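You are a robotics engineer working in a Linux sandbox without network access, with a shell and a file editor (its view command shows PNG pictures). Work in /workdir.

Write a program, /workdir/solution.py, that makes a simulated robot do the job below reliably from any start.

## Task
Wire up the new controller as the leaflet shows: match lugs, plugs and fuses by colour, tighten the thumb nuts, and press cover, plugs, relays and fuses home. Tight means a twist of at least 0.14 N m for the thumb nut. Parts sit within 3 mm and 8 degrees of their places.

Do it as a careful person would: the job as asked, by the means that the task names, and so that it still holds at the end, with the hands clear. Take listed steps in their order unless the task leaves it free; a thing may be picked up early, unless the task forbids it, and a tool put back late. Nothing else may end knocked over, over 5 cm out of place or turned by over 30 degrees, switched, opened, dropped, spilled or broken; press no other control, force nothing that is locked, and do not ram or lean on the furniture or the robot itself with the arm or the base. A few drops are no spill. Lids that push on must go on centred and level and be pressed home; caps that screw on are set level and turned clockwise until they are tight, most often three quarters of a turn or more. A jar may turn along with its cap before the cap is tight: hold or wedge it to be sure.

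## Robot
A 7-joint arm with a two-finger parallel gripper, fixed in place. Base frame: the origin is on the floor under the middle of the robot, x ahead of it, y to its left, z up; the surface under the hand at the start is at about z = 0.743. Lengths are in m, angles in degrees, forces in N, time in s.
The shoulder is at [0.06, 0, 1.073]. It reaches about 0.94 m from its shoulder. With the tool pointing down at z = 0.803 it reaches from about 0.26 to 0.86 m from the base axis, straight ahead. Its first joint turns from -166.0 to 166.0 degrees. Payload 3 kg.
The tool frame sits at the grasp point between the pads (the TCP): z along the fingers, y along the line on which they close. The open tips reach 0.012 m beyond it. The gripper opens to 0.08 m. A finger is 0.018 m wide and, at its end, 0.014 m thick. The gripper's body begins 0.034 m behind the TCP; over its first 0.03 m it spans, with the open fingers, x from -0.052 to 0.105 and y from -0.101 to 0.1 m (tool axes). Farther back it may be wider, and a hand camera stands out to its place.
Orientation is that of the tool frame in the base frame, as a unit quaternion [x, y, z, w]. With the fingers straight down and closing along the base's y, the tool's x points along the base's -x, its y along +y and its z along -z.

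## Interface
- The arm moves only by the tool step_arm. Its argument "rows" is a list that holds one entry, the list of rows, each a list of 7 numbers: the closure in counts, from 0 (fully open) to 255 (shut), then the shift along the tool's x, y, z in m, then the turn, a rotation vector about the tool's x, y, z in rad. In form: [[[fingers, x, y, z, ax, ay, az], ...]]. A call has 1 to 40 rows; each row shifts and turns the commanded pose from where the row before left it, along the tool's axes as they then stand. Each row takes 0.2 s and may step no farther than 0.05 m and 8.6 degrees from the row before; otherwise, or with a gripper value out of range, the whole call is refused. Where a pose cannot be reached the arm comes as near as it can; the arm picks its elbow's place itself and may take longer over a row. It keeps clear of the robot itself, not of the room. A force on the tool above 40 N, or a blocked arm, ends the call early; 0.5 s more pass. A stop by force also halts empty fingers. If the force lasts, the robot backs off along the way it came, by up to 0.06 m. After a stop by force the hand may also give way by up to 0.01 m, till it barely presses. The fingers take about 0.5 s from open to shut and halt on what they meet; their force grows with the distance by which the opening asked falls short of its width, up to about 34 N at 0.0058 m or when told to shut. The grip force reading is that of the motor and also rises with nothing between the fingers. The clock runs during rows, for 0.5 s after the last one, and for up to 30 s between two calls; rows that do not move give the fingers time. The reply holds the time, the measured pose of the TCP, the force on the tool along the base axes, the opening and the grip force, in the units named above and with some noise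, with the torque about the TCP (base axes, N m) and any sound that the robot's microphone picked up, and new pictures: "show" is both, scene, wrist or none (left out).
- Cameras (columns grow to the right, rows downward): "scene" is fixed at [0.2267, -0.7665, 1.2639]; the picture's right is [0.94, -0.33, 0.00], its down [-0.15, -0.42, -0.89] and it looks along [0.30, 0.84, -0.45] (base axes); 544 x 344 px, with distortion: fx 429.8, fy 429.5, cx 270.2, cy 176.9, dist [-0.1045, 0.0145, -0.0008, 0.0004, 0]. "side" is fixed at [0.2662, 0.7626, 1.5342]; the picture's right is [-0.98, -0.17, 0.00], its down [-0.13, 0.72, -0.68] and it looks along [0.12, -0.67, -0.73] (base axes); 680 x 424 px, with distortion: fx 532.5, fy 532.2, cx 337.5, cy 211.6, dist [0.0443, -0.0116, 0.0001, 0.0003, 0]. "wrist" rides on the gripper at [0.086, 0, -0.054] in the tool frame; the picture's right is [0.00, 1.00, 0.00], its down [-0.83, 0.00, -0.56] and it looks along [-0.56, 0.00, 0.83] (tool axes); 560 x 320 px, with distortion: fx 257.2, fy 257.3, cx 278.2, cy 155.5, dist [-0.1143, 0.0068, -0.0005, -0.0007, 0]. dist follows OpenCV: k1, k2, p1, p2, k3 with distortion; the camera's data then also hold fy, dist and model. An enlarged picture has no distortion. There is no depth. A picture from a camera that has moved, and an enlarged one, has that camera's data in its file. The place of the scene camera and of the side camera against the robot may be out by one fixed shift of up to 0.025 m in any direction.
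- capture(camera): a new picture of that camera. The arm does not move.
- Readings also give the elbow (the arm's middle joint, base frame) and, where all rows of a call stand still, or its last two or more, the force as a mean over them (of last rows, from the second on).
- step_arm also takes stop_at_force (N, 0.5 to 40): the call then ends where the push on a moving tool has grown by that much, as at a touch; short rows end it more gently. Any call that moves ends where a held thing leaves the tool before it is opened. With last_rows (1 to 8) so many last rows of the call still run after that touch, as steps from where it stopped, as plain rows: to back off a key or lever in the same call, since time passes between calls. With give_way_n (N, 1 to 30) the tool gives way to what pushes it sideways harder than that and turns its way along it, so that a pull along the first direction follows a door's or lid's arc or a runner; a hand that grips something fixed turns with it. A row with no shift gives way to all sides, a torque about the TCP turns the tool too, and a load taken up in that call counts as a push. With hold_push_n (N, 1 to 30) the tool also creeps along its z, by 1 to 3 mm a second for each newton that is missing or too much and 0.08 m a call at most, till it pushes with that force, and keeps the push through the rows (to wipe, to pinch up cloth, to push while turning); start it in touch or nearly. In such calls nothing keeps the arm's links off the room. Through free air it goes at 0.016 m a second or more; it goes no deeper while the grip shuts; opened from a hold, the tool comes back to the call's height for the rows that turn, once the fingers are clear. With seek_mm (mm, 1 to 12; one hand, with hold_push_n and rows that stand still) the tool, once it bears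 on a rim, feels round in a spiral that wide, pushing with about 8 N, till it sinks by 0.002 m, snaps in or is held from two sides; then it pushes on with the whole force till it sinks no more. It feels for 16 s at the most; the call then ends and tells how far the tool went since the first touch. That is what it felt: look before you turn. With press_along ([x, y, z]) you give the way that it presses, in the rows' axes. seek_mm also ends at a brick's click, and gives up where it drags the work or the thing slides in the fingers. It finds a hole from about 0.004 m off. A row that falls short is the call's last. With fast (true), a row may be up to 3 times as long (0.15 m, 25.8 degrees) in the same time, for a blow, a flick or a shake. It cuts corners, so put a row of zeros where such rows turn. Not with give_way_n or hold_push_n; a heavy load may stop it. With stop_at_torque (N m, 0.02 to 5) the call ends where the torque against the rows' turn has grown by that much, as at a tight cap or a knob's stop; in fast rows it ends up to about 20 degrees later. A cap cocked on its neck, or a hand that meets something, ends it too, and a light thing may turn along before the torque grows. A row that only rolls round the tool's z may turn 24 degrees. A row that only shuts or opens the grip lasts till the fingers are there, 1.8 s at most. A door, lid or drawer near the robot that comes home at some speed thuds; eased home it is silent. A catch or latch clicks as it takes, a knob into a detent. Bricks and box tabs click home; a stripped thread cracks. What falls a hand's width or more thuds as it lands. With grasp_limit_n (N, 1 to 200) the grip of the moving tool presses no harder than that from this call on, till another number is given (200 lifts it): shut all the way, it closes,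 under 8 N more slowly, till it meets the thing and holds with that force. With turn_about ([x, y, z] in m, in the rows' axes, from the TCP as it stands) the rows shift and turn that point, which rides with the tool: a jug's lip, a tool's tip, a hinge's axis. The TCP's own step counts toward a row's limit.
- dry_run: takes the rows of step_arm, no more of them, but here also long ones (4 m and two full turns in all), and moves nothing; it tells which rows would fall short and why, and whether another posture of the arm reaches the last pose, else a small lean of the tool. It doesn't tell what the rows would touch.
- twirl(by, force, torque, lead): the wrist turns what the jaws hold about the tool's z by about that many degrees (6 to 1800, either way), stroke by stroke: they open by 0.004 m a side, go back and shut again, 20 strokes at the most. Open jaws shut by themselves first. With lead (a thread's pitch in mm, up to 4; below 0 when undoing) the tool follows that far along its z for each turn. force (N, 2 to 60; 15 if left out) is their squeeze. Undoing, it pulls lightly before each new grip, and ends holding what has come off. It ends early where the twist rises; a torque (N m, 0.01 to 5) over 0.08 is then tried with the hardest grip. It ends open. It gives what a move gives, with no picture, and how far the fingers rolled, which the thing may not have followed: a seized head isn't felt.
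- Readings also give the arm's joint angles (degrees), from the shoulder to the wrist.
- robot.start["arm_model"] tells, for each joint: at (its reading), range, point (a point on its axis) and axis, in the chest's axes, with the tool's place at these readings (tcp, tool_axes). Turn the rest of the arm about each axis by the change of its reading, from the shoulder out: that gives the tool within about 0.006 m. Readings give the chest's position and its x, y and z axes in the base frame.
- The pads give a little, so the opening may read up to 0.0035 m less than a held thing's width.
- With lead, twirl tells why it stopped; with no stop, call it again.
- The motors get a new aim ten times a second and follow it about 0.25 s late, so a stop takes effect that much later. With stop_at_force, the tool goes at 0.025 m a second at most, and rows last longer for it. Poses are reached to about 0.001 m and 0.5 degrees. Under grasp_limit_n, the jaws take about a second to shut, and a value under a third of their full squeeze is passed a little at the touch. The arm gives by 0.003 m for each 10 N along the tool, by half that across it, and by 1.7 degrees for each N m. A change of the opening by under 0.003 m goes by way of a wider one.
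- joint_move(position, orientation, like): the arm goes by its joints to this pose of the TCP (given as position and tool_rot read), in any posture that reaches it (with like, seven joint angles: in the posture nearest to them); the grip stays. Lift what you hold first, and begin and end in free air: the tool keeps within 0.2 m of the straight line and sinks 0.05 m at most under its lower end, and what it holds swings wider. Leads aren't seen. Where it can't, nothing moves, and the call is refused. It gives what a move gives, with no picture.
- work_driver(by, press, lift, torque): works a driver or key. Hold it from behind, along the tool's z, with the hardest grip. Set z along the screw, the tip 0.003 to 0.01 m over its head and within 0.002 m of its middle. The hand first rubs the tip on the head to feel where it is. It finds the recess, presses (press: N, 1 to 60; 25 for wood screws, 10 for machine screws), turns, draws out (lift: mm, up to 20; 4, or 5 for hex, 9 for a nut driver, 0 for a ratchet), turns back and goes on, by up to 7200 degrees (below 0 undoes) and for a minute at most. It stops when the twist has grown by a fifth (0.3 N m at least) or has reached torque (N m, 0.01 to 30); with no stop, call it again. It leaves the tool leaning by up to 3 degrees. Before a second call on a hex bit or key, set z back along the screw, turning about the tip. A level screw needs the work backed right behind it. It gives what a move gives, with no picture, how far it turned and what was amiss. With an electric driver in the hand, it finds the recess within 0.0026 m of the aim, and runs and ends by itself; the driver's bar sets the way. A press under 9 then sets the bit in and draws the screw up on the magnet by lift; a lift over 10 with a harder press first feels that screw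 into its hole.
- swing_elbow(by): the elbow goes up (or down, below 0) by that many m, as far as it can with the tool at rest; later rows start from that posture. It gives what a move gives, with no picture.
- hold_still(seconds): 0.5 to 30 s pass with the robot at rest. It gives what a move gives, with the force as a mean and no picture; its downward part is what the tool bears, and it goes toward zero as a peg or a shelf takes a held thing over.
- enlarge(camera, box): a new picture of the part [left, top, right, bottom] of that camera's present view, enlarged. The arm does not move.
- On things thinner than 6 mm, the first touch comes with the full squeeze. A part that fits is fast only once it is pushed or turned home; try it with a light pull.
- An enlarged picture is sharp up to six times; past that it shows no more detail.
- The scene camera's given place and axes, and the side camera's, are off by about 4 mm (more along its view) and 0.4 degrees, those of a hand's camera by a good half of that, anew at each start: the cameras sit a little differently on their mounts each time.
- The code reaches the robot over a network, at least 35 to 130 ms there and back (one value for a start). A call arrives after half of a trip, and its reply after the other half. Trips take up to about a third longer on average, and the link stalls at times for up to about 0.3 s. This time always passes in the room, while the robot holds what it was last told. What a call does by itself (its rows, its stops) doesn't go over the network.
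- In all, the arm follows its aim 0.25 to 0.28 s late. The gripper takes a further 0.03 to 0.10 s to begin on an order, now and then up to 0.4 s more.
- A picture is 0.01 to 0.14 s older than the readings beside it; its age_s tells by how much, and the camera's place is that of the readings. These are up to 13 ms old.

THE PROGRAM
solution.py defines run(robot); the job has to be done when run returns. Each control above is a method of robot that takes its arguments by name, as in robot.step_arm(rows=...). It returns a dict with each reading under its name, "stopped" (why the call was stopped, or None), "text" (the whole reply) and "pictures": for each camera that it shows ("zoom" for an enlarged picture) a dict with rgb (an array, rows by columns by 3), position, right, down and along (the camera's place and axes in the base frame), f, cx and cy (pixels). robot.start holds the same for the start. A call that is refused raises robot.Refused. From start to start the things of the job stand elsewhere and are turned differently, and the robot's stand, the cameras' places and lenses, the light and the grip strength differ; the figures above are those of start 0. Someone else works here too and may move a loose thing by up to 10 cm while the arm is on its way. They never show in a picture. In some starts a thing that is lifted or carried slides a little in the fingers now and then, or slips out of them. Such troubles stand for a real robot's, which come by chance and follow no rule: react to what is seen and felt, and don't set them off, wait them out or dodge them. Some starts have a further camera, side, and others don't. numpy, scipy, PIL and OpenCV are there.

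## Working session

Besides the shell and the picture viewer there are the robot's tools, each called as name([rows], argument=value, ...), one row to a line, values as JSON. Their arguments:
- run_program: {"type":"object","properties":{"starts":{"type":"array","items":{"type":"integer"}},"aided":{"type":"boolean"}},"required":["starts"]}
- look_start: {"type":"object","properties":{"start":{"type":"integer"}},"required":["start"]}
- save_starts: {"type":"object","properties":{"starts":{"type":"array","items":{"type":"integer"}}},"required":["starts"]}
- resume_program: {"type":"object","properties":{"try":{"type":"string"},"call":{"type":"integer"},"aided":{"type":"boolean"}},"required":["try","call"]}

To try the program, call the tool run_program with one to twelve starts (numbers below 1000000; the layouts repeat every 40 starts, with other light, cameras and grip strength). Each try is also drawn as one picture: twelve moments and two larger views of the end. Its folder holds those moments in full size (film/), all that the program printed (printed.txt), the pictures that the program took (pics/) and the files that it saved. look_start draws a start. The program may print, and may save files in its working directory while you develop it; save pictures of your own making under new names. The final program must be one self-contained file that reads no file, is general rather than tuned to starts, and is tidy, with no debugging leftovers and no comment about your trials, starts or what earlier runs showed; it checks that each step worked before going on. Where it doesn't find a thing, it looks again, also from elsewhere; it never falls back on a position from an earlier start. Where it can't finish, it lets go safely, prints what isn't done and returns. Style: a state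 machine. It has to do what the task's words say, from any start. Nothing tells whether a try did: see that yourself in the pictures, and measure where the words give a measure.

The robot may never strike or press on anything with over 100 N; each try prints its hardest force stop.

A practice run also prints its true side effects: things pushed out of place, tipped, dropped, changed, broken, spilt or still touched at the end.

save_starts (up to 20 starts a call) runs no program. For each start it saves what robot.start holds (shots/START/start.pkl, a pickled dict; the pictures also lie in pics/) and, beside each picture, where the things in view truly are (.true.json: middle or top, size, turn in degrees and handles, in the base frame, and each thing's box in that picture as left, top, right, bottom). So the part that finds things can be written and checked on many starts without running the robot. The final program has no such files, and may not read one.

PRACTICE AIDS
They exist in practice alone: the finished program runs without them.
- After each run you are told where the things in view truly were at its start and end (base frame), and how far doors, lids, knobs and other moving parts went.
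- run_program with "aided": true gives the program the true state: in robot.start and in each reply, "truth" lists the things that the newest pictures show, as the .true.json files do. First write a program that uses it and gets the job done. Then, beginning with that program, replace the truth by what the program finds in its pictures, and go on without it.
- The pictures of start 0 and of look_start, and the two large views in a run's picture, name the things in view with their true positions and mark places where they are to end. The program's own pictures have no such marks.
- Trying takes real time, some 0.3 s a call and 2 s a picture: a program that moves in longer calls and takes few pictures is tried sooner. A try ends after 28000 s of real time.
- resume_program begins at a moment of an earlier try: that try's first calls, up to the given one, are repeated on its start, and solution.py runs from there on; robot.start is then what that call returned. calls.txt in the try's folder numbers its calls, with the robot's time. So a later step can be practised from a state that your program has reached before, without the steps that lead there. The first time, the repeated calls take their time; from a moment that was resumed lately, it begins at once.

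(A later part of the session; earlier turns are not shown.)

```bash
cd /workdir && ls src dev ex && wc -l src/*.py && cat src/10_geom.py src/15_model.py src/16_parts.py
```

```text
dev:
boot.py
build.py
exlib.py
lib.py
m_board.py
m_board2.py
m_board3.py
m_dims.py
m_par.py
m_parts.py
measure.py
mont.py
show.py
stats.py
t_find.py
t_off.py
t_spot.py
tracer.py
tri.py

ex:
fine.py
lean.py
only.py
survey.py

src:
00_head.py
10_geom.py
15_model.py
16_parts.py
20_view.py
25_colour.py
27_search.py
30_arm.py
40_site.py
42_terrain.py
45_plan.py
50_kinds.py
60_job.py
   13 src/00_head.py
  180 src/10_geom.py
   80 src/15_model.py
   30 src/16_parts.py
  153 src/20_view.py
   79 src/25_colour.py
   82 src/27_search.py
  231 src/30_arm.py
   77 src/40_site.py
  103 src/42_terrain.py
   85 src/45_plan.py
  168 src/50_kinds.py
  138 src/60_job.py
 1419 total
# --------------------------------------------------------------------------- poses

X, Y, Z = np.eye(3)


def unit(v):
    v = np.asarray(v, float)
    return v / (np.linalg.norm(v, axis=-1, keepdims=True) + 1e-12)


def norm(v):
    return float(np.linalg.norm(v))


def shift(*offset):
    pose = np.eye(4)
    pose[:3, 3] = np.ravel(offset)
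    return pose


def turn(axis, degrees):
    pose = np.eye(4)
    pose[:3, :3] = Rotation.from_rotvec(np.radians(degrees) * np.asarray(axis, float)).as_matrix()
    return pose


def twist(v):
    """The pose for a shift v[:3] and a rotation vector v[3:]."""
    return shift(v[:3]) @ turn(v[3:], 1.0)


def untwist(pose):
    return np.r_[pose[:3, 3], Rotation.from_matrix(pose[:3, :3]).as_rotvec(degrees=True)]


def inverse(pose):
    out = np.eye(4)
    out[:3, :3] = pose[:3, :3].T
    out[:3, 3] = -pose[:3, :3].T @ pose[:3, 3]
    return out


def apply(pose, points):
    return np.asarray(points, float) @ pose[:3, :3].T + pose[:3, 3]


def placed(pose, position):
    out = pose.copy()
    out[:3, 3] = position
    return out


def frame(position, x_axis, z_axis):
    z_axis = unit(z_axis)
    y_axis = unit(np.cross(z_axis, x_axis))
    pose = shift(position)
    pose[:3, :3] = np.column_stack([np.cross(y_axis, z_axis), y_axis, z_axis])
    return pose


def blend(a, b, share):
    rotation = untwist(inverse(a) @ b)[3:]
    return placed(a @ turn(rotation, share), a[:3, 3] + share * (b[:3, 3] - a[:3, 3]))


def gap(a, b):
    """Distance and angle between two poses."""
    v = untwist(inverse(a) @ b)
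    return norm(v[:3]), norm(v[3:])


def heading(v):
    return float(np.degrees(np.arctan2(v[1], v[0])))


def wrap(degrees):
    return (degrees + 180.0) % 360.0 - 180.0


def angle_between(a, b):
    return float(np.degrees(np.arccos(np.clip(unit(a) @ unit(b), -1, 1))))


# --------------------------------------------------------------------------- shapes

class Solid:
    """A convex body. Its edges count in a picture where they are sharp or form its outline."""

    def __init__(self, corners, traced=True):
        hull = ConvexHull(np.asarray(corners, float))
        self.corners = hull.points[hull.vertices]
        self.planes = np.unique(np.round(hull.equations, 5), axis=0)
        self.edges = []
        for face, others in enumerate(hull.neighbors if traced else []):
            for k, other in enumerate(others):
                n1, n2 = hull.equations[face, :3], hull.equations[other, :3]
                if other > face and n1 @ n2 < 0.9999:
                    self.edges.append((*hull.points[np.delete(hull.simplices[face], k)], n1, n2))

    def depth(self, points):
        """About how far outside the points lie; below zero they are inside."""
        return (points @ self.planes[:, :3].T + self.planes[:, 3]).max(axis=1)

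    def hides(self, points, eye, grow=-0.05):
        near = points @ self.planes[:, :3].T + self.planes[:, 3] - grow
        rate = (eye - points) @ self.planes[:, :3].T
        cross = -near / np.where(np.abs(rate) < 1e-9, 1e-9, rate)
        enter = np.where(rate < -1e-9, cross, 0.0).max(axis=1)
        leave = np.where(rate < -1e-9, 1.0, cross).min(axis=1)
        return np.maximum(enter, 0.0) < np.minimum(leave, 1.0)


def span(extent):
    return (-extent / 2, extent / 2) if np.isscalar(extent) else extent


def box(x, y, z, bevel=0.0, at=(0, 0, 0), traced=True):
    """A box from three extents, each a centred length or a pair of limits."""
    limits = np.array([span(x), span(y), span(z)], float) + [bevel, -bevel]
    signs = np.array(list(itertools.product((-1, 1), repeat=3)))
    corners = np.array(list(itertools.product(*limits)))
    if bevel:
        fan = unit([v for v in itertools.product((0, 1), repeat=3) if any(v)])
        corners = (corners[:, None] + bevel * signs[:, None] * fan).reshape(-1, 3)
    return Solid(corners + at, traced)


def circle(radius, z, count=24):
    angles = np.arange(count) * 2 * np.pi / count
    return np.column_stack([radius * np.cos(angles), radius * np.sin(angles), np.full(count, float(z))])


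def rectangle(x, y, z):
    (x0, x1), (y0, y1) = span(x), span(y)
    return np.array([(x0, y0, z), (x1, y0, z), (x1, y1, z), (x0, y1, z)], float)


def cylinder(radius, z, at=(0, 0, 0), traced=True):
    return Solid(np.vstack([circle(radius, h, 24 if traced else 10) for h in z]) + at, traced)


class Shape:
    """Solids, with outlines drawn on their upper faces, as points along all their edges."""

    def __init__(self, solids, outlines=(), spacing=1.2):
        self.solids = list(solids)
        self.corners = np.vstack([s.corners for s in self.solids])
        edges = [(*e, e[2] @ e[3] < 0.5, k) for k, s in enumerate(self.solids) for e in s.edges]
        for loop in outlines:
            edges += [(a, b, Z, Z, True, -1) for a, b in zip(loop, np.roll(loop, 1, axis=0))]
        rows = []
        for a, b, n1, n2, sharp, owner in edges:
            count = int(norm(b - a) / spacing + 0.4)
            rows += [np.r_[a + (b - a) * (i + 0.5) / count, unit(b - a), n1, n2, sharp, owner]
                     for i in range(count)]
        table = np.array(rows).reshape(-1, 14)
        self.points, self.tangents, self.n1, self.n2 = (table[:, i:i + 3] for i in (0, 3, 6, 9))
        self.sharp, self.owner = table[:, 12] > 0, table[:, 13].astype(int)

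    def hides(self, points, eye, grow=-0.05):
        hidden = np.zeros(len(points), bool)
        for solid in self.solids:
            hidden |= solid.hides(points, eye, grow)
        return hidden

    def depth(self, points):
        return np.min([s.depth(points) for s in self.solids], axis=0)

    def visible(self, view, pose, screens=()):
        """Indices of the edge points that the view shows."""
        eye = apply(inverse(pose), view.eye)
        sight = unit(eye - self.points)
        f1, f2 = (sight * self.n1).sum(axis=1), (sight * self.n2).sum(axis=1)
        shown = ((f1 > 0) != (f2 > 0)) | (self.sharp & (np.minimum(f1, f2) > 0.08))
        index = np.flatnonzero(shown & view.shows(apply(pose, self.points), 3))
        index = index[~self.hides(self.points[index], eye)]
        for shape, place in [*screens, *view.screens]:
            local = inverse(place)
            index = index[~shape.hides(apply(local @ pose, self.points[index]), apply(local, view.eye), 0.3)]
        return index
# --------------------------------------------------------------------------- the board and the hand

SURFACE_HEIGHT = 743.0
TABLE = -3.0
BENCH_FRONT = -125.0
BENCH_SEAM = 370.0
STUDS = {"black": -84.0, "blue": -42.0, "green": 0.0, "yellow": 42.0, "red": 84.0}
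PLUG_SOCKETS = {"purple": -224.0, "orange": -186.0, "white": -148.0}
RELAY_SOCKETS = [(-40.0, -158.0, 22.0), (-40.0, -215.0, 22.0)]
FUSE_HOLDERS = {"green": (10.0, -270.0, 18.0), "orange": (-40.0, -270.0, 18.0)}
RELAY_NESTS = [(-5.0, 263.0, 13.0), (-5.0, 320.0, 13.0)]
FUSE_NESTS = [(-5.0, 170.0, 13.0), (-5.0, 212.0, 13.0)]
STUD_TOP = 27.0
RING_SEAT = 17.3

BOARD = Shape(
    [box(35.8, 15.9, (8, 30), at=(0, y, 0)) for y in (-113, 113)]
    + [box((39.1, 57), 22.9, (6.7, 24), at=(0, y, 0)) for y in PLUG_SOCKETS.values()]
    + [box(34, 32, (-22, 0), at=p) for p in RELAY_SOCKETS]
    + [box(13.7, 31.7, (-18, 0), at=p) for p in FUSE_HOLDERS.values()]
    + [box(50, 244, (0, 8), traced=False), box((16, 40), 208, (0, 12.5), traced=False),
       box((-74, -56), (-131, 82), (0, 19), traced=False),
       box((178, 350), (-63, 23), (0, 40), traced=False)]
    + [box(50, 2.2, (8, 24), at=(0, y, 0), traced=False) for y in (-63, -21, 21, 63)]
    + [box((-58, -14), 12, (10, 22), at=(0, y, 0), traced=False) for y in STUDS.values()]
    + [cylinder(8, (8, RING_SEAT), at=(0, y, 0), traced=False) for y in STUDS.values()]
    + [cylinder(2.5, (8, STUD_TOP), at=(0, y, 0), traced=False) for y in STUDS.values()]
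    + [box((24, 39), 8, (0, 19), at=(0, y, 0), traced=False) for y in PLUG_SOCKETS.values()]
    + [box((39, 56), 22, (0, 6.7), at=(0, y, 0), traced=False) for y in PLUG_SOCKETS.values()],
    [rectangle(18, 27.9, 12.65) + (29, y, 0) for c, y in STUDS.items() if c != "yellow"]
    + [rectangle(24, 40, 0.1) + (x, y, 0) for x, y, _ in FUSE_HOLDERS.values()],
    spacing=2.0)

PLATE = Shape([box((-80, 355), (-300, 135), (TABLE, 0), traced=False), box((40, 355), (135, 250), (TABLE, 0), traced=False)])
LEAFLET = Shape([box((372, 500), 430, (0, 250), traced=False)])
TRAY = Shape([box((-30, 20), (150, 344), (TABLE, -1), traced=False)]
             + [box(32, 14, (-14, 0), at=p, traced=False) for p in FUSE_NESTS]
             + [box(32, 30, (-14, 0), at=p, traced=False) for p in RELAY_NESTS])

# Coloured spots by which the board is first made out: colour, x, y, weight.
LANDMARKS = (
    [("blue", x + dx, y + dy, 1) for x, y, _ in RELAY_SOCKETS for dx in (-8, 8) for dy in (-8, 8)]
    + [("yellow", x, y, 1) for x in (-15, 15) for y in (-113, -63, -21, 21, 63, 113)]
    + [(c, x, y, 1) for c, y in STUDS.items() if c != "black" for x in (-28, 29)]
    + [(c, x, y, 1) for c, y in PLUG_SOCKETS.items() if c != "white" for x in (44, 52)]
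    + [("grey", x, y, 1) for x in (-105, 85) for y in (-240, -160, -80, 0)])

DOWN = turn(Y, 180)
CAMERA = shift(85.55, 0, -54.1) @ turn(Y, -34.23) @ turn(Z, 90)


def finger_shape(side):
    def section(z, half_width, inner, outer):
        return [(x, side * y, z) for x in (-half_width, half_width) for y in (inner, outer)]

    return Shape([Solid(section(12.2, 8.8, 0, 13.5) + section(-6.3, 8.8, 0, 14.5)),
                  Solid(section(-6.3, 8.8, 7, 14.5) + section(-36, 10.5, 12, 26.5), traced=False)])


FINGERS = {side: finger_shape(side) for side in (-1, 1)}


def fingers_at(pose, opening):
    return [(shape, pose @ shift(0, side * opening / 2, 0)) for side, shape in FINGERS.items()]


def grid(xs, ys, zs):
    return np.array(list(itertools.product(xs, ys, zs)), float)


# Points on the underside of the hand, and for each the finger (-1, 1) or the body (0) that it belongs to.
FINGER_POINTS = np.vstack([grid(np.linspace(-8.8, 8.8, 5), np.linspace(0, 13.5, 4), [12.2])] + [
    grid((-half, 0, half), (inner, (inner + outer) / 2, outer), [z])
    for z, half, inner, outer in ((3, 8.8, 0, 14), (-6, 8.8, 0, 14.5), (-16, 9.4, 9, 18.5), (-26, 10, 10, 22.5))])
BODY_POINTS = np.vstack(
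    [grid(xs, np.linspace(-101, 101, 23), [z]) for xs, z in (((-18, 0, 18), -35), ((-25, 25), -68), ((-32, 32), -100))]
    + [grid([x], np.linspace(-24, 24, 5), [z]) for x, z in ((-35, -34), (-52.5, -45.6), (-48, -75))]
    + [grid([x], (-14, 0, 14), [z]) for x, z in ((105, -60), (94, -46), (78, -48), (60, -72))])
HAND_POINTS = np.vstack([FINGER_POINTS, FINGER_POINTS * (1, -1, 1), BODY_POINTS])
HAND_SIDES = np.repeat([1, -1, 0], [len(FINGER_POINTS), len(FINGER_POINTS), len(BODY_POINTS)])
# --------------------------------------------------------------------------- the shapes of the loose parts

def strain_relief(x):
    return Solid(apply(shift(x, 0, 0) @ turn(Y, -90), np.vstack([circle(3.6, 0, 8), circle(2.5, 6, 8)])), traced=False)


# Lug: origin in the middle of the sleeve, x towards the ring.
RING = np.array([27.0, 0.0, 0.0])
LUG = Shape([box(26.1, 11.2, 11, bevel=1.8), cylinder(7.6, (-1, 1.1), at=RING), box((13, 21), 7.8, 2), strain_relief(-13)],
            [circle(3.5, 1.1) + RING], spacing=0.9)

# Plug: origin in the middle of the body, x towards the nose.
PLUG = Shape([box(22, 20, 13, bevel=1.0), box((9, 21), 15.3, 8.5, bevel=1.0), strain_relief(-11)], spacing=0.9)

# Thumb nut: origin in the middle of its foot.
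NUT = Shape([cylinder(10.1, (6, 19.7)), cylinder(6.0, (0, 6), traced=False)], spacing=0.9)

# Cover: origin in the middle of its top, x along it.
COVER = Shape([box(242, 44, (-2.5, 0), bevel=0.8), box(202, 42, (-17, -2.5), traced=False)]
              + [box(16, 36, (-17, -2.5), at=(x, 0, 0), traced=False) for x in (-113, 113)]
              + [box(5, 22, (-24, -17), at=(x, 0, 0), traced=False) for x in (-113, 113)], spacing=2.5)

# Relay: origin in the middle of the case, pins down, x towards the pin that stands crosswise.
RELAY = Shape([box(30.3, 28.3, (-11.5, 14.2), bevel=1.2), box(30.6, 28.6, (-14.2, -11.5)),
               box(0.8, 6.3, (-25.5, -14), at=(8.6, 0, 0))]
              + [box(6.3, 0.8, (-25.5, -14), at=p) for p in ((-8.6, 0, 0), (0, 8.6, 0), (0, -8.6, 0))])

# Fuse: origin in the middle of the body, blades down, x along its width.
FUSE = Shape([box(28.8, 7.9, (-11, 9.3), bevel=0.8), box(29.4, 8.7, (9.3, 11), bevel=0.5)]
             + [box(8, 0.8, (-23, -11), at=(x, 0, 0)) for x in (-8, 8)], spacing=0.9)
```

```bash
cd /workdir && cat src/20_view.py src/25_colour.py src/27_search.py
```

```text
# --------------------------------------------------------------------------- pictures

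class Mount:
    """How a camera really sits, compared with the place that the robot gives for it."""

    def __init__(self):
        self.error = np.eye(4)
        self.scale = 1.0
        self.to_work = np.eye(4)
        self.cast = np.ones(3, np.float32)


class View:
    """A picture without distortion, with its camera."""

    def __init__(self, picture, mount, screens=()):
        self.f = float(picture["f"])
        self.centre = np.array([picture["cx"], picture["cy"]], float)
        rgb = np.ascontiguousarray(picture["rgb"])
        if picture.get("dist") is not None:
            wanted = np.array([[self.f, 0, self.centre[0]], [0, self.f, self.centre[1]], [0, 0, 1]])
            given = wanted.copy()
            given[1, 1] = picture.get("fy", self.f)
            rgb = cv2.undistort(rgb, given, np.asarray(picture["dist"], float), None, wanted)
        self.rgb = rgb.astype(np.float32)
        self.size = np.array(rgb.shape[1::-1])
        self.given = frame(1000 * np.asarray(picture["position"]), picture["right"], picture["along"])
        self.mount = mount
        self.screens = list(screens)
        self.maps = {}

    @property
    def pose(self):
        return self.mount.to_work @ self.given @ self.mount.error

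    @property
    def eye(self):
        return self.pose[:3, 3]

    def project(self, points):
        local = apply(inverse(self.pose), points)
        return self.f * self.mount.scale * local[..., :2] / np.maximum(local[..., 2:], 1.0) + self.centre

    def shows(self, points, margin=0):
        pixels = self.project(points)
        return ((pixels >= margin) & (pixels <= self.size - 1 - margin)).all(axis=-1)

    def rays(self, pixels):
        flat = (np.asarray(pixels, float) - self.centre) / (self.f * self.mount.scale)
        return unit(np.concatenate([flat, np.ones_like(flat[..., :1])], axis=-1) @ self.pose[:3, :3].T)

    def at_height(self, pixels, z):
        rays = self.rays(pixels)
        return self.eye + rays * (z - self.eye[2]) / rays[..., 2:]

    def pixels_per_mm(self, point):
        return self.f / norm(self.eye - point)

    def sample(self, pixels, image=None):
        pixels = np.asarray(pixels, np.float32)
        return cv2.remap(self.rgb if image is None else image, pixels[..., 0], pixels[..., 1],
                         cv2.INTER_LINEAR, borderMode=cv2.BORDER_REPLICATE)


class EdgeMatch:
    """The picture's edges that lie nearest to those of a shape, within a reach in pixels."""

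    def __init__(self, view, shape, pose, reach, screens=()):
        self.view = view
        self.index = shape.visible(view, pose, screens)
        self.points = shape.points[self.index]
        pixels = view.project(apply(pose, self.points))
        along = unit(view.project(apply(pose, self.points + 0.1 * shape.tangents[self.index])) - pixels)
        self.normals = along[:, ::-1] * (1, -1)
        self.found, self.weight = pixels, np.zeros(len(pixels))
        if not len(pixels):
            return
        step = max(0.5, reach / 16)
        offsets = np.arange(-reach - 3 * step, reach + 3.5 * step, step)
        line = pixels[:, None] + offsets[:, None] * self.normals[:, None]
        profile = np.sqrt(np.mean([view.sample(line + s * along[:, None]) for s in (-2, -1, 0, 1, 2)], axis=0) + 8)
        slope = np.linalg.norm(profile[:, 4:] + profile[:, 3:-1] - profile[:, 1:-3] - profile[:, :-4], axis=2)
        offsets = offsets[3:-3]
        left, middle, right = slope[:, :-2], slope[:, 1:-1], slope[:, 2:]
        score = np.sqrt(middle) * (middle >= left) * (middle > right) * np.exp(-0.8 * (offsets / reach) ** 2)
        best = (np.arange(len(pixels)), score.argmax(axis=1))
        bend = np.maximum(2 * middle[best] - left[best] - right[best], 1e-6)
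        offset = offsets[best[1]] + step * np.clip(0.5 * (right[best] - left[best]) / bend, -0.5, 0.5)
        self.found = pixels + offset[:, None] * self.normals
        self.weight = np.clip((middle[best] - 0.5) / 2.0, 0, 1) * (score[best] > 0)

    def errors(self, pose):
        return ((self.view.project(apply(pose, self.points)) - self.found) * self.normals).sum(axis=1)


def robust_step(errors, count, weight, spread, prior=None):
    """Least squares with outliers over `count` small changes. prior(change) gives further, plain errors."""
    def linear(function):
        base = function(np.zeros(count))
        return base, np.column_stack([(function(0.01 * e) - base) / 0.01 for e in np.eye(count)])

    base, slope = linear(errors)
    held, held_slope = linear(prior or (lambda change: 0.01 * change))
    change = np.zeros(count)
    for width in (4, 2.5, 1.5, 1, 1):
        w = weight / (1 + ((base + slope @ change) / (width * spread)) ** 2) ** 2 / (4 * spread ** 2)
        change = -np.linalg.solve((slope.T * w) @ slope + held_slope.T @ held_slope + 1e-6 * np.eye(count),
                                  (slope.T * w) @ base + held_slope.T @ held)
    return change


def agreement(matches, pose, within):
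    """The share of the edge points at which the pictures have an edge within so many millimetres."""
    good = [(np.abs(m.errors(pose)) < max(1.0, within * m.view.pixels_per_mm(pose[:3, 3]))) & (m.weight > 0.15)
            for m in matches]
    return float(np.mean(np.concatenate(good))) if sum(map(len, good)) >= 15 else 0.0


def fit(shape, guess, views, slack, reaches=(2.0, 1.4, 0.9, 0.6, 0.45), axes=np.eye(4), screens=()):
    """Moves the shape from the guess until its edges lie on those of the views. Gives pose and agreement.

    slack: how far the guess may be off, along and about the three `axes`.
    """
    pivot = placed(axes, guess[:3, 3])
    offset, matches = np.zeros(6), []

    def moved(change):
        return pivot @ twist(offset + change) @ inverse(pivot) @ guess

    for reach in reaches:
        pose = moved(0)
        pixels = [max(2.0, reach * view.pixels_per_mm(pose[:3, 3])) for view in views]
        matches = [EdgeMatch(view, shape, pose, r, screens) for view, r in zip(views, pixels)]
        offset = offset + robust_step(lambda c: np.concatenate([m.errors(moved(c)) for m in matches]), 6,
                                      np.concatenate([m.weight for m in matches]), max(pixels) / 4,
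                                      lambda c: (offset + c) / slack)
    return moved(0), agreement(matches, moved(0), 0.25)


def slide(shape, pose, view, reach):
    """Shifts the shape across the view, by up to `reach` pixels, to where most of its edges meet one."""
    index = shape.visible(view, pose)
    if len(index) < 10:
        return pose
    points = apply(pose, shape.points[index])
    pixels = view.project(points)
    normals = unit(view.project(points + 0.1 * shape.tangents[index] @ pose[:3, :3].T) - pixels)[:, ::-1] * (1, -1)
    steps = np.array(list(itertools.product(np.linspace(-reach, reach, 31), repeat=2)))
    image = np.sqrt(cv2.GaussianBlur(view.rgb, (0, 0), 1.0) + 8)
    inner, outer = (view.sample(pixels + steps[:, None] + side * normals, image) for side in (-1.5, 1.5))
    best = steps[np.minimum(np.linalg.norm(inner - outer, axis=2), 2.0).mean(axis=1).argmax()]
    middle = points.mean(axis=0)
    return shift(view.eye + view.rays(view.project(middle) + best) * norm(middle - view.eye) - middle) @ pose
# --------------------------------------------------------------------------- colours

# Middle of the hue, half its range and the least saturation.
HUES = {"red": (357, 12, 0.42), "orange": (24, 12, 0.52), "yellow": (52, 13, 0.35),
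        "green": (148, 28, 0.3), "blue": (222, 20, 0.38), "purple": (272, 22, 0.33)}


def ramp(values, zero, one):
    return np.clip((values - zero) / (one - zero), 0, 1).astype(np.float32)


def grey_balance(rgb):
    """The camera's colour cast, from the grey surfaces that fill most of a wide picture."""
    pixels = rgb.reshape(-1, 3)[::7]
    pixels = pixels[(pixels.min(axis=1) > 50) & (pixels.max(axis=1) < 245)]
    tint = pixels / pixels.mean(axis=1, keepdims=True)
    grey = np.ptp(tint, axis=1) < 0.3
    if grey.sum() < 100:
        return np.ones(3, np.float32)
    light = pixels[:, 1] >= np.median(pixels[grey, 1])
    return np.median(tint[grey & light], axis=0).astype(np.float32)


def ground_level(view, value):
    """The brightness of the ground around each pixel."""
    window = int(np.clip(12 * view.f / view.eye[2], 9, 31))
    return cv2.resize(percentile_filter(value[5::10, 5::10], 65, size=window), value.shape[::-1]) + 1e-3


def colour_map(view, colour):
    """For each pixel of the view, from 0 to 1, how well it matches the colour."""
    if colour not in view.maps:
        balanced = cv2.GaussianBlur(view.rgb / view.mount.cast, (0, 0), 0.6) / np.float32(255)
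        hue, saturation, value = cv2.split(cv2.cvtColor(balanced, cv2.COLOR_RGB2HSV))
        if colour in HUES:
            middle, half, least = HUES[colour]
            match = (ramp(np.abs(wrap(hue - middle)), half + 3, half - 3)
                     * ramp(saturation, least - 0.08, least + 0.08) * ramp(value * saturation, 0.06, 0.12))
        else:
            level = ground_level(view, value)
            match = {"grey": lambda: ramp(saturation, 0.3, 0.2),
                     "black": lambda: ramp(value / level, 0.85, 0.3) * ramp(value * saturation, 0.14, 0.09),
                     "white": lambda: ramp(value / level, 0.98, 1.25) * ramp(saturation, 0.25, 0.15)}[colour]()
        view.maps[colour] = match
    return view.maps[colour]


class Plan:
    """A level grid of points, on which pictures are laid out as if seen from above."""

    def __init__(self, middle, reach, cell):
        self.cell = cell
        gx, gy = np.meshgrid(*[np.arange(-reach, reach, cell)] * 2)
        self.points = np.dstack([gx, gy, 0 * gx]) + middle

    def lay(self, view, image):
        return view.sample(view.project(self.points), image) * view.shows(self.points)

    def match(self, view, marks, yaws, count=1, apart=14.0):
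        """The best level poses for a pattern of (colour, x, y, weight) marks, each with its score up to 1."""
        pad = int(max(np.hypot(x, y) for _, x, y, _ in marks) / self.cell) + 2
        rows, columns = self.points.shape[:2]
        maps = {c: np.pad(cv2.GaussianBlur(self.lay(view, colour_map(view, c)), (0, 0), 1.0), pad)
                for c in {mark[0] for mark in marks}}
        best, best_yaw = np.full((rows, columns), -1e9, np.float32), np.zeros((rows, columns))
        for yaw in yaws:
            total = np.zeros((rows, columns), np.float32)
            offsets = np.rint(apply(turn(Z, yaw), [(x, y, 0) for _, x, y, _ in marks]) / self.cell).astype(int) + pad
            for (colour, _, _, weight), (i, j, _) in zip(marks, offsets):
                total += np.float32(weight) * maps[colour][j:j + rows, i:i + columns]
            best_yaw[total > best] = yaw
            best = np.maximum(best, total)
        best /= sum(max(0, mark[3]) for mark in marks)
        found = []
        for _ in range(count):
            peak = np.unravel_index(best.argmax(), best.shape)
            found.append((shift(self.points[peak]) @ turn(Z, best_yaw[peak]), float(best[peak])))
            cv2.circle(best, (int(peak[1]), int(peak[0])), int(apart / self.cell), -1.0, -1)
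        return found
# --------------------------------------------------------------------------- silhouettes

CHANCE = np.random.default_rng(1)


def body_map(view, colour, lettered):
    """The colour's map, with white lettering painted over if the part bears any."""
    if not lettered:
        return colour_map(view, colour)
    if (colour, lettered) not in view.maps:
        size = 2 * int(1.6 * view.f / view.eye[2] + 0.5) + 1
        brush = cv2.getStructuringElement(cv2.MORPH_ELLIPSE, (size, size))
        view.maps[colour, lettered] = cv2.morphologyEx(colour_map(view, colour), cv2.MORPH_CLOSE, brush)
    return view.maps[colour, lettered]


def patches(part, view):
    """Where on the bench the view shows patches of the part's colour and thickness, the clearest first."""
    sigma = part.thickness / 2.5 * view.f / view.eye[2]
    shrink = min(1.0, 3.0 / sigma)
    small = cv2.resize(body_map(view, part.colour, part.lettered), None, fx=shrink, fy=shrink, interpolation=cv2.INTER_AREA)
    strength = cv2.GaussianBlur(small, (0, 0), sigma * shrink) - 0.7 * cv2.GaussianBlur(small, (0, 0), 3 * sigma * shrink)
    rows, columns = np.nonzero((strength >= cv2.dilate(strength, np.ones((7, 7)))) & (strength > 0.12))
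    order = np.argsort(-strength[rows, columns])
    return view.at_height((np.column_stack([columns, rows])[order] + 0.5) / shrink - 0.5, 10.0)


def silhouette_scores(part, views, poses, band):
    """For each pose, from 0 to 1, how well the part's outline divides its colour from the surroundings."""
    blob = part.blob
    outward = band * unit(blob.n1 + blob.n2)
    probes = np.vstack([(blob.points + blob.corners.mean(axis=0)) / 2, blob.points - outward, blob.points + outward])
    probes = probes @ poses[:, :3, :3].transpose(0, 2, 1) + poses[:, None, :3, 3]
    total = 0.0
    for view in views:
        eyes = np.einsum("nji,nj->ni", poses[:, :3, :3], view.eye - poses[:, :3, 3])
        front1, front2 = (eyes @ n.T > (blob.points * n).sum(axis=1) for n in (blob.n1, blob.n2))
        rim = front1 != front2
        core, inner, outer = np.split(view.sample(view.project(probes), body_map(view, part.colour, part.lettered)), 3, axis=1)
        step = (np.minimum(core + 0.1, inner) - outer) / np.maximum(core.max(axis=1, keepdims=True), 0.4)
        total = total + ((0.6 * ramp(step, 0.05, 0.45) + 0.4 * step) * rim).sum(axis=1) / np.maximum(rim.sum(axis=1), 1)
    return total / len(views)


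def scattered(poses, count, spread):
    """`count` copies of each pose, shifted and turned on the spot by chance; the first stays as it is."""
    out = np.repeat(poses, count, axis=0)
    noise = CHANCE.normal(size=(len(out), 6)) * spread
    noise[::count] = 0
    out[:, :3, 3] += noise[:, :3]
    out[:, :3, :3] = Rotation.from_rotvec(noise[:, 3:], degrees=True).as_matrix() @ out[:, :3, :3]
    return out


def climb(part, views, poses, spread, band, keep):
    """Improves the best of the poses in ever finer random steps. Gives the best one and its score."""
    poses = poses[np.argsort(-silhouette_scores(part, views, poses, band))[:keep]]
    finest = max(0.8, 1.8 / min(view.pixels_per_mm(poses[0, :3, 3]) for view in views))
    for share in np.geomspace(1.0, 0.35 * finest / band, 12):
        poses = scattered(poses, 24, share * np.asarray(spread))
        scores = silhouette_scores(part, views, poses, max(finest, share * band)).reshape(-1, 24)
        poses = poses[24 * np.arange(len(scores)) + scores.argmax(axis=1)]
    return poses[scores.max(axis=1).argmax()], float(scores.max())


def sightings(part, view, allowed):
    """Resting poses in which the view may show the part, with their scores, the likeliest first."""
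    middle, size = part.blob.corners.mean(axis=0), np.ptp(part.blob.corners, axis=0).max()
    spots = patches(part, view)
    found = []
    for spot in spots[allowed(spots)][:20]:
        heights = [apply(rest, middle)[2] for rest in part.rests]
        poses = np.array([shift(view.at_height(view.project(spot), z) - apply(rest, middle)) @ rest
                          for rest, z in zip(part.rests, heights)])
        step = part.thickness / 5
        found.append(climb(part, [view], scattered(poses, int(12 * size), (size / 6, size / 6, 0, 0, 0, 180)),
                           (step, step, 0, 0, 0, 125 * step / size), part.thickness / 3, 4))
    kept = []
    for pose, score in sorted(found, key=lambda f: -f[1]):
        if allowed(pose[:3, 3]) and all(norm((pose - other)[:2, 3]) > 10 for other, _ in kept):
            kept.append((pose, score))
    return kept
```

```bash
cd /workdir && cat src/30_arm.py src/45_plan.py
```

```text
# --------------------------------------------------------------------------- the arm

class Setback(Exception):
    """A step did not work out; the state machine decides what follows."""


def hand_pose(position, yaw, lean=0.0):
    """Fingers down, the camera on the side opposite to the heading `yaw`; a lean lifts the camera."""
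    return shift(position) @ turn(Z, yaw) @ turn(Y, lean) @ DOWN


def lifted(pose, by):
    return shift(0, 0, by) @ pose


def at_least(pose, height):
    return lifted(pose, max(0.0, height - pose[2, 3]))


class Linkage:
    """The arm's joints, to tell beforehand how comfortably a pose is reached."""

    def __init__(self, start):
        model = start["arm_model"]
        axes, tool = np.array(start["chest axes"]), np.array(model["tool_axes"])
        chest = frame(1000 * np.array(start["chest position"]), axes[0], axes[2])
        self.points = apply(chest, 1000 * np.array(model["point"]))
        self.axes = unit(np.array(model["axis"]) @ chest[:3, :3].T)
        self.tool = chest @ frame(1000 * np.array(model["tcp"]), tool[0], tool[2])
        self.rest, self.limits = np.array(model["at"]), np.array(model["range"])

    def forward(self, joints):
        turns = Rotation.from_rotvec(self.axes * np.radians(joints - self.rest)[:, None]).as_matrix()
        rotation, offset, points, axes = np.eye(3), np.zeros(3), [], []
        for point, axis, step in zip(self.points, self.axes, turns):
            points.append(rotation @ point + offset)
            axes.append(rotation @ axis)
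            rotation = rotation @ step
            offset = points[-1] - rotation @ point
        tip = rotation @ self.tool[:3, 3] + offset
        return tip, rotation @ self.tool[:3, :3], np.hstack([np.cross(axes, tip - points) / 300, axes]).T

    def margin(self, pose, roll):
        """Degrees left to the nearest joint limit at this pose in the base frame; below 0 if out of reach."""
        joints = np.array([heading(pose[:3, 3]), 25.0, 0.0, 115.0, 0.0, 45.0, -roll])
        for _ in range(25):
            tip, rotation, slope = self.forward(joints)
            room = np.minimum(joints - self.limits[:, 0], self.limits[:, 1] - joints)
            error = np.r_[(pose[:3, 3] - tip) / 300, Rotation.from_matrix(pose[:3, :3] @ rotation.T).as_rotvec()]
            if norm(error) < 0.002:
                return float(min(room.min(), joints[3] - 24, 80 - abs(joints[4]), 60 - abs(joints[2])))
            freedom = np.array([1, 1, 0.3, 1, 1, np.clip(room[5] / 30, 0.1, 1), 1])
            slope = slope * freedom
            step = np.degrees(freedom * (slope.T @ np.linalg.solve(slope @ slope.T + 1e-3 * np.eye(6), error)))
            joints += step * min(1.0, 20 / np.abs(step).max())
        return -90.0


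class Arm:
    """Moves the hand and takes its pictures, in the board frame."""

    TRAVEL_HEIGHT = 95.0
    ROW_UNITS = np.repeat([0.001, np.pi / 180], 3)

    def __init__(self, robot):
        self.robot = robot
        self.mount = Mount()
        self.linkage = Linkage(robot.start)
        self.reply = robot.start
        self.opening = 80.0
        self.squeeze = None
        self.base_aim = self.base_pose
        self.lens = robot.start["pictures"]["wrist"]
        self.camera_offsets = [self.camera_offset(View(self.lens, self.mount))]

    # ---- readings

    @property
    def base_pose(self):
        pose = shift(1000 * np.array(self.reply["position"]))
        pose[:3, :3] = Rotation.from_quat(self.reply["tool_rot"]).as_matrix()
        return pose

    @property
    def pose(self):
        return self.mount.to_work @ self.base_pose

    @property
    def aim(self):
        return self.mount.to_work @ self.base_aim

    @property
    def width(self):
        return 1000 * self.reply["width"]

    @property
    def force(self):
        return self.mount.to_work[:3, :3] @ self.reply["wrist_force"]

    @property
    def torque(self):
        return self.mount.to_work[:3, :3] @ self.reply["torque"]

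    def bearing(self, point):
        """The heading from the robot to the point."""
        return heading(np.asarray(point)[:2] - self.mount.to_work[:2, 3])

    def attitude(self, pose):
        """The pose's lean, as a rotation vector, and its yaw, counted the way that the wrist can go."""
        lean = unit(np.cross(-Z, pose[:3, 2])) * angle_between(-Z, pose[:3, 2])
        middle = self.bearing(pose[:3, 3]) - self.linkage.limits[6].mean()
        return lean, middle + wrap(heading(-(turn(lean, -1) @ pose)[:3, 0]) - middle)

    def margin(self, pose):
        roll = self.attitude(pose)[1] - self.bearing(pose[:3, 3])
        return self.linkage.margin(inverse(self.mount.to_work) @ pose, roll)

    # ---- moves

    def take_reply(self, reply, aim=None):
        self.reply = reply
        self.base_aim = self.base_pose if aim is None or reply["stopped"] else inverse(self.mount.to_work) @ aim
        return reply["stopped"]

    def follow(self, *poses, step=48.0, sweep=8.4, opening=None, squeeze=None, **options):
        """Goes through the poses in straight lines. Gives the reason if the robot stopped early."""
        if opening is not None:
            self.opening = float(np.clip(opening, 0, 80))
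        if squeeze is not None and squeeze != self.squeeze:
            self.squeeze = options["grasp_limit_n"] = squeeze
        closure = round(255 * (1 - self.opening / 80))
        path, rows = [self.aim], []
        for begin, end in zip((self.aim, *poses), poses):
            distance, angle = gap(begin, end)
            count = int(np.ceil(max(distance / step, angle / sweep, 1)))
            for i in range(count):
                change = untwist(inverse(path[-1]) @ blend(begin, end, (i + 1) / count))
                row = np.round(change * self.ROW_UNITS, 4)
                rows.append([closure, *row.tolist()])
                path.append(path[-1] @ twist(row / self.ROW_UNITS))
        drifts = "hold_push_n" in options or "give_way_n" in options
        for first in range(0, len(rows), 40):
            part = rows[first:first + 40]
            if self.take_reply(self.robot.step_arm(rows=[part], **options), None if drifts else path[first + len(part)]):
                break
        return self.reply["stopped"]

    def move(self, *poses, **options):
        stopped = self.follow(*poses, **options)
        if stopped:
            raise Setback(stopped)

    def stay(self, rows=1, **options):
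        return self.follow(*[self.aim] * rows, **options)

    def touch(self, target, force, step=2.5):
        """Goes slowly towards the target. Tells whether it met something on the way."""
        return bool(self.follow(target, step=step, stop_at_force=force))

    def let_go(self, slack, rise=30):
        self.stay(opening=self.width + slack)
        self.move(lifted(self.aim, rise), step=10)

    def travel(self, target, height=TRAVEL_HEIGHT, **options):
        """Goes up, across and down to the target, turning the wrist the way that its range allows."""
        begin, end = at_least(self.aim, height), at_least(target, height)
        (lean0, yaw0), (lean1, yaw1) = self.attitude(begin), self.attitude(end)
        count = int(np.ceil(max(gap(begin, end)[0] / (0.98 * options.get("step", 48.0)), 1,
                                np.hypot(yaw1 - yaw0, norm(lean1 - lean0)) / (0.9 * options.get("sweep", 8.4)))))
        way = [placed(turn(lean0 + s * (lean1 - lean0), 1) @ hand_pose(0 * Z, yaw0 + s * (yaw1 - yaw0)),
                      begin[:3, 3] + s * (end[:3, 3] - begin[:3, 3])) for s in np.arange(1, count + 1) / count]
        rise = [begin] if gap(self.aim, begin)[0] > 1 else []
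        sink = [target] if gap(end, target)[0] > 0.01 else []
        self.move(*rise, *way, *sink, target, **options)
        distance, angle = gap(self.pose, target)
        if distance > 6 or angle > 3:
            self.base_aim = self.base_pose
            raise Setback("the arm fell short of its goal")

    def settle(self, target, within=0.45, tries=3):
        """Corrects what is left between the measured pose and the target, sideways and in angle."""
        for _ in range(tries):
            if norm((self.pose - target)[:2, 3]) < within and gap(self.pose, target)[1] < 0.6:
                return
            self.move(target @ inverse(self.pose) @ self.aim)

    # ---- pictures

    def camera_offset(self, view):
        """How far the hand's place by the picture's data lies from its place by the last reading."""
        return (view.given @ inverse(CAMERA) - self.base_pose)[:3, 3]

    def viewpoint(self, point, yaw, lean, distance):
        """The hand's pose from which the camera sees the point, clear of the fingers."""
        pose = hand_pose(0 * Z, yaw, lean)
        return placed(pose, point - apply(pose @ CAMERA, distance * unit([0, -0.15, 1])))

    def outlook(self, point, yaw, lean, distance):
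        """The viewpoint within reach that is most like the one asked for."""
        turned = wrap(self.bearing(point) - yaw)
        for less, share in sorted(itertools.product((0, 13, 26, 40, 55, -15, -30), (0, 0.3, 0.6, 1)),
                                  key=lambda change: abs(change[0]) + 45 * change[1]):
            pose = self.viewpoint(point, yaw + share * turned, lean - less, distance)
            if self.margin(at_least(pose, self.TRAVEL_HEIGHT)) > 3:
                return pose
        raise Setback("no view of the place is within reach")

    def look(self, point, field, exact=True):
        """An enlarged picture, about `field` wide at the point. An exact one is taken with the arm at rest."""
        local = apply(inverse(self.pose @ CAMERA), point)
        flat = local[:2] / max(local[2], 1.0)
        k1 = 0.0 if self.lens.get("dist") is None else self.lens["dist"][0]
        middle = self.lens["f"] * flat * (1 + k1 * min(flat @ flat, 1.5)) + (self.lens["cx"], self.lens["cy"])
        size = np.array(self.lens["rgb"].shape[1::-1])
        half = size / 2 * np.clip(self.lens["f"] * field / norm(local) / size[0], 1 / 6, 1)
        middle = np.clip(middle, half, size - half)
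        cut = np.rint(np.r_[middle - half, middle + half]).astype(int).tolist()
        restless = False
        for _ in range(3):
            if exact and restless:
                self.stay()
            picture = self.robot.enlarge(camera="wrist", box=cut)["pictures"]["zoom"]
            view = View(picture, self.mount, fingers_at(self.pose, self.width))
            offset = self.camera_offset(view)
            usual = np.median(self.camera_offsets, axis=0)
            self.camera_offsets.append(offset)
            restless = norm(offset - usual) > 0.6
            if not (exact and restless):
                break
        view.given[:3, 3] -= usual if restless else (usual + offset) / 2
        return view
# --------------------------------------------------------------------------- choosing a grip

class Grip:
    """A way to take a part: the hand's pose, its opening, and where the part will then sit in the hand."""

    def __init__(self, hand, held, width, opening, cost):
        self.hand, self.held, self.width, self.opening, self.cost = hand, held, width, opening, cost


def grip_frames(axis, angles, pads):
    """Hand poses in a part's frame that close along the axis, with the pads' middle at each of the points."""
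    first = -Z if abs(axis[2]) < 0.5 else Y
    frames = [frame(0 * Z, np.cross(axis, along), along) for along in (apply(turn(axis, a), first) for a in angles)]
    return np.array([shift(pad) @ pose @ shift(0, 0, -3) for pose in frames for pad in pads])


def lean_of(hands):
    return np.degrees(np.arccos(np.clip(-hands[..., 2, 2], -1, 1)))


class Planner:
    """Finds a grip that is clear of everything and within reach, where the part lies and where it is to go."""

    LEAST_PAD_AREA = 28.0

    def __init__(self, arm, terrain, part):
        self.arm, self.terrain, self.part = arm, terrain, part
        self.near, self.wide = terrain.relief(1), terrain.relief(3)
        self.known = {}

    def reaches(self, hand):
        key = tuple(np.rint(hand[:3] * (20, 20, 20, 0.04)).ravel())
            self.known[key] = self.arm.margin(hand) > 3 and self.arm.margin(lifted(hand, 60)) > 1

    def grips(self, pose):
        """All ways to take the part at this pose, the best first."""
        found = []
        for twin in self.part.symmetries:
            for frames, width, extra in self.part.grip_sets:
                found += self.grips_of_set(pose @ twin, frames, width, extra)
        return sorted(found, key=lambda grip: grip.cost)

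    def grips_of_set(self, pose, frames, width, extra):
        across = (pose @ frames[0])[:3, 1]
        slope = 90 - angle_between(across, Z)
        askew = slope - np.clip(slope, -self.part.most_roll, self.part.most_roll)
        if abs(askew) > 36:
            return []
        aligned = placed(turn(unit(np.cross(across, Z)), -askew) @ pose, pose[:3, 3])
        hands = aligned @ frames
        hands = hands[lean_of(hands) < 53]
        if not len(hands):
            return []
        body = apply(pose, self.part.grip_points)
        spanned = max(width, np.ptp(body @ hands[0, :3, 1]))
        rise = np.maximum(0, self.terrain.intrusion(self.near, hands, spanned + 3) + 0.9)
        hands[:, 2, 3] += rise
        crowding = np.clip(self.terrain.intrusion(self.wide, hands, spanned + 9), 0, 10)
        local = (body - hands[:, None, :3, 3]) @ hands[:, :3, :3]
        share = ((np.abs(local[..., 0]) < 8.8) & (np.abs(local[..., 2] - 3) < 9.2)).mean(axis=1)
        extent = np.ptp(self.part.grip_points, axis=0)
        area = share * extent.prod() / (extent @ np.abs(frames[0, :3, 1]))
        cost = extra + 250 / (area + 1) + 0.3 * crowding + 0.15 * abs(askew) + 0.03 * lean_of(hands)
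        for failed in self.part.failed_grips:
            cost += 4 * (np.abs(hands - failed)[:, :3] * (3, 3, 3, 0.1) < 1).all(axis=(1, 2))
        return [Grip(hands[i], inverse(hands[i]) @ aligned, width, spanned + (4 if crowding[i] > 0 else 9), cost[i])
                for i in np.flatnonzero(area > self.LEAST_PAD_AREA)]

    def route(self, grips, goals, most_lean):
        """The best of the grips and goals, as (cost, grip, goal), or None."""
        options = []
        holds = np.array([inverse(grip.held) for grip in grips]).reshape(-1, 4, 4)
        widths = np.array([grip.width for grip in grips])
        for goal in goals:
            hands = goal @ holds
            index = np.flatnonzero((lean_of(hands) < most_lean) & (np.abs(hands[:, 2, 1]) < 0.2))
            index = index[self.terrain.intrusion(self.terrain.fixed, hands[index], widths[index] + 4) < -0.5]
            crowding = np.clip(self.terrain.intrusion(self.wide, hands[index], widths[index] + 4) + 2, 0, 12)
            options += [(grips[i].cost + 0.3 * c + 0.04 * lean_of(hands[i]), grips[i], goal) for i, c in zip(index, crowding)]
        for cost, grip, goal in sorted(options, key=lambda option: option[0]):
            if self.reaches(grip.hand) and self.reaches(goal @ inverse(grip.held)):
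                return cost, grip, goal
        return None
```

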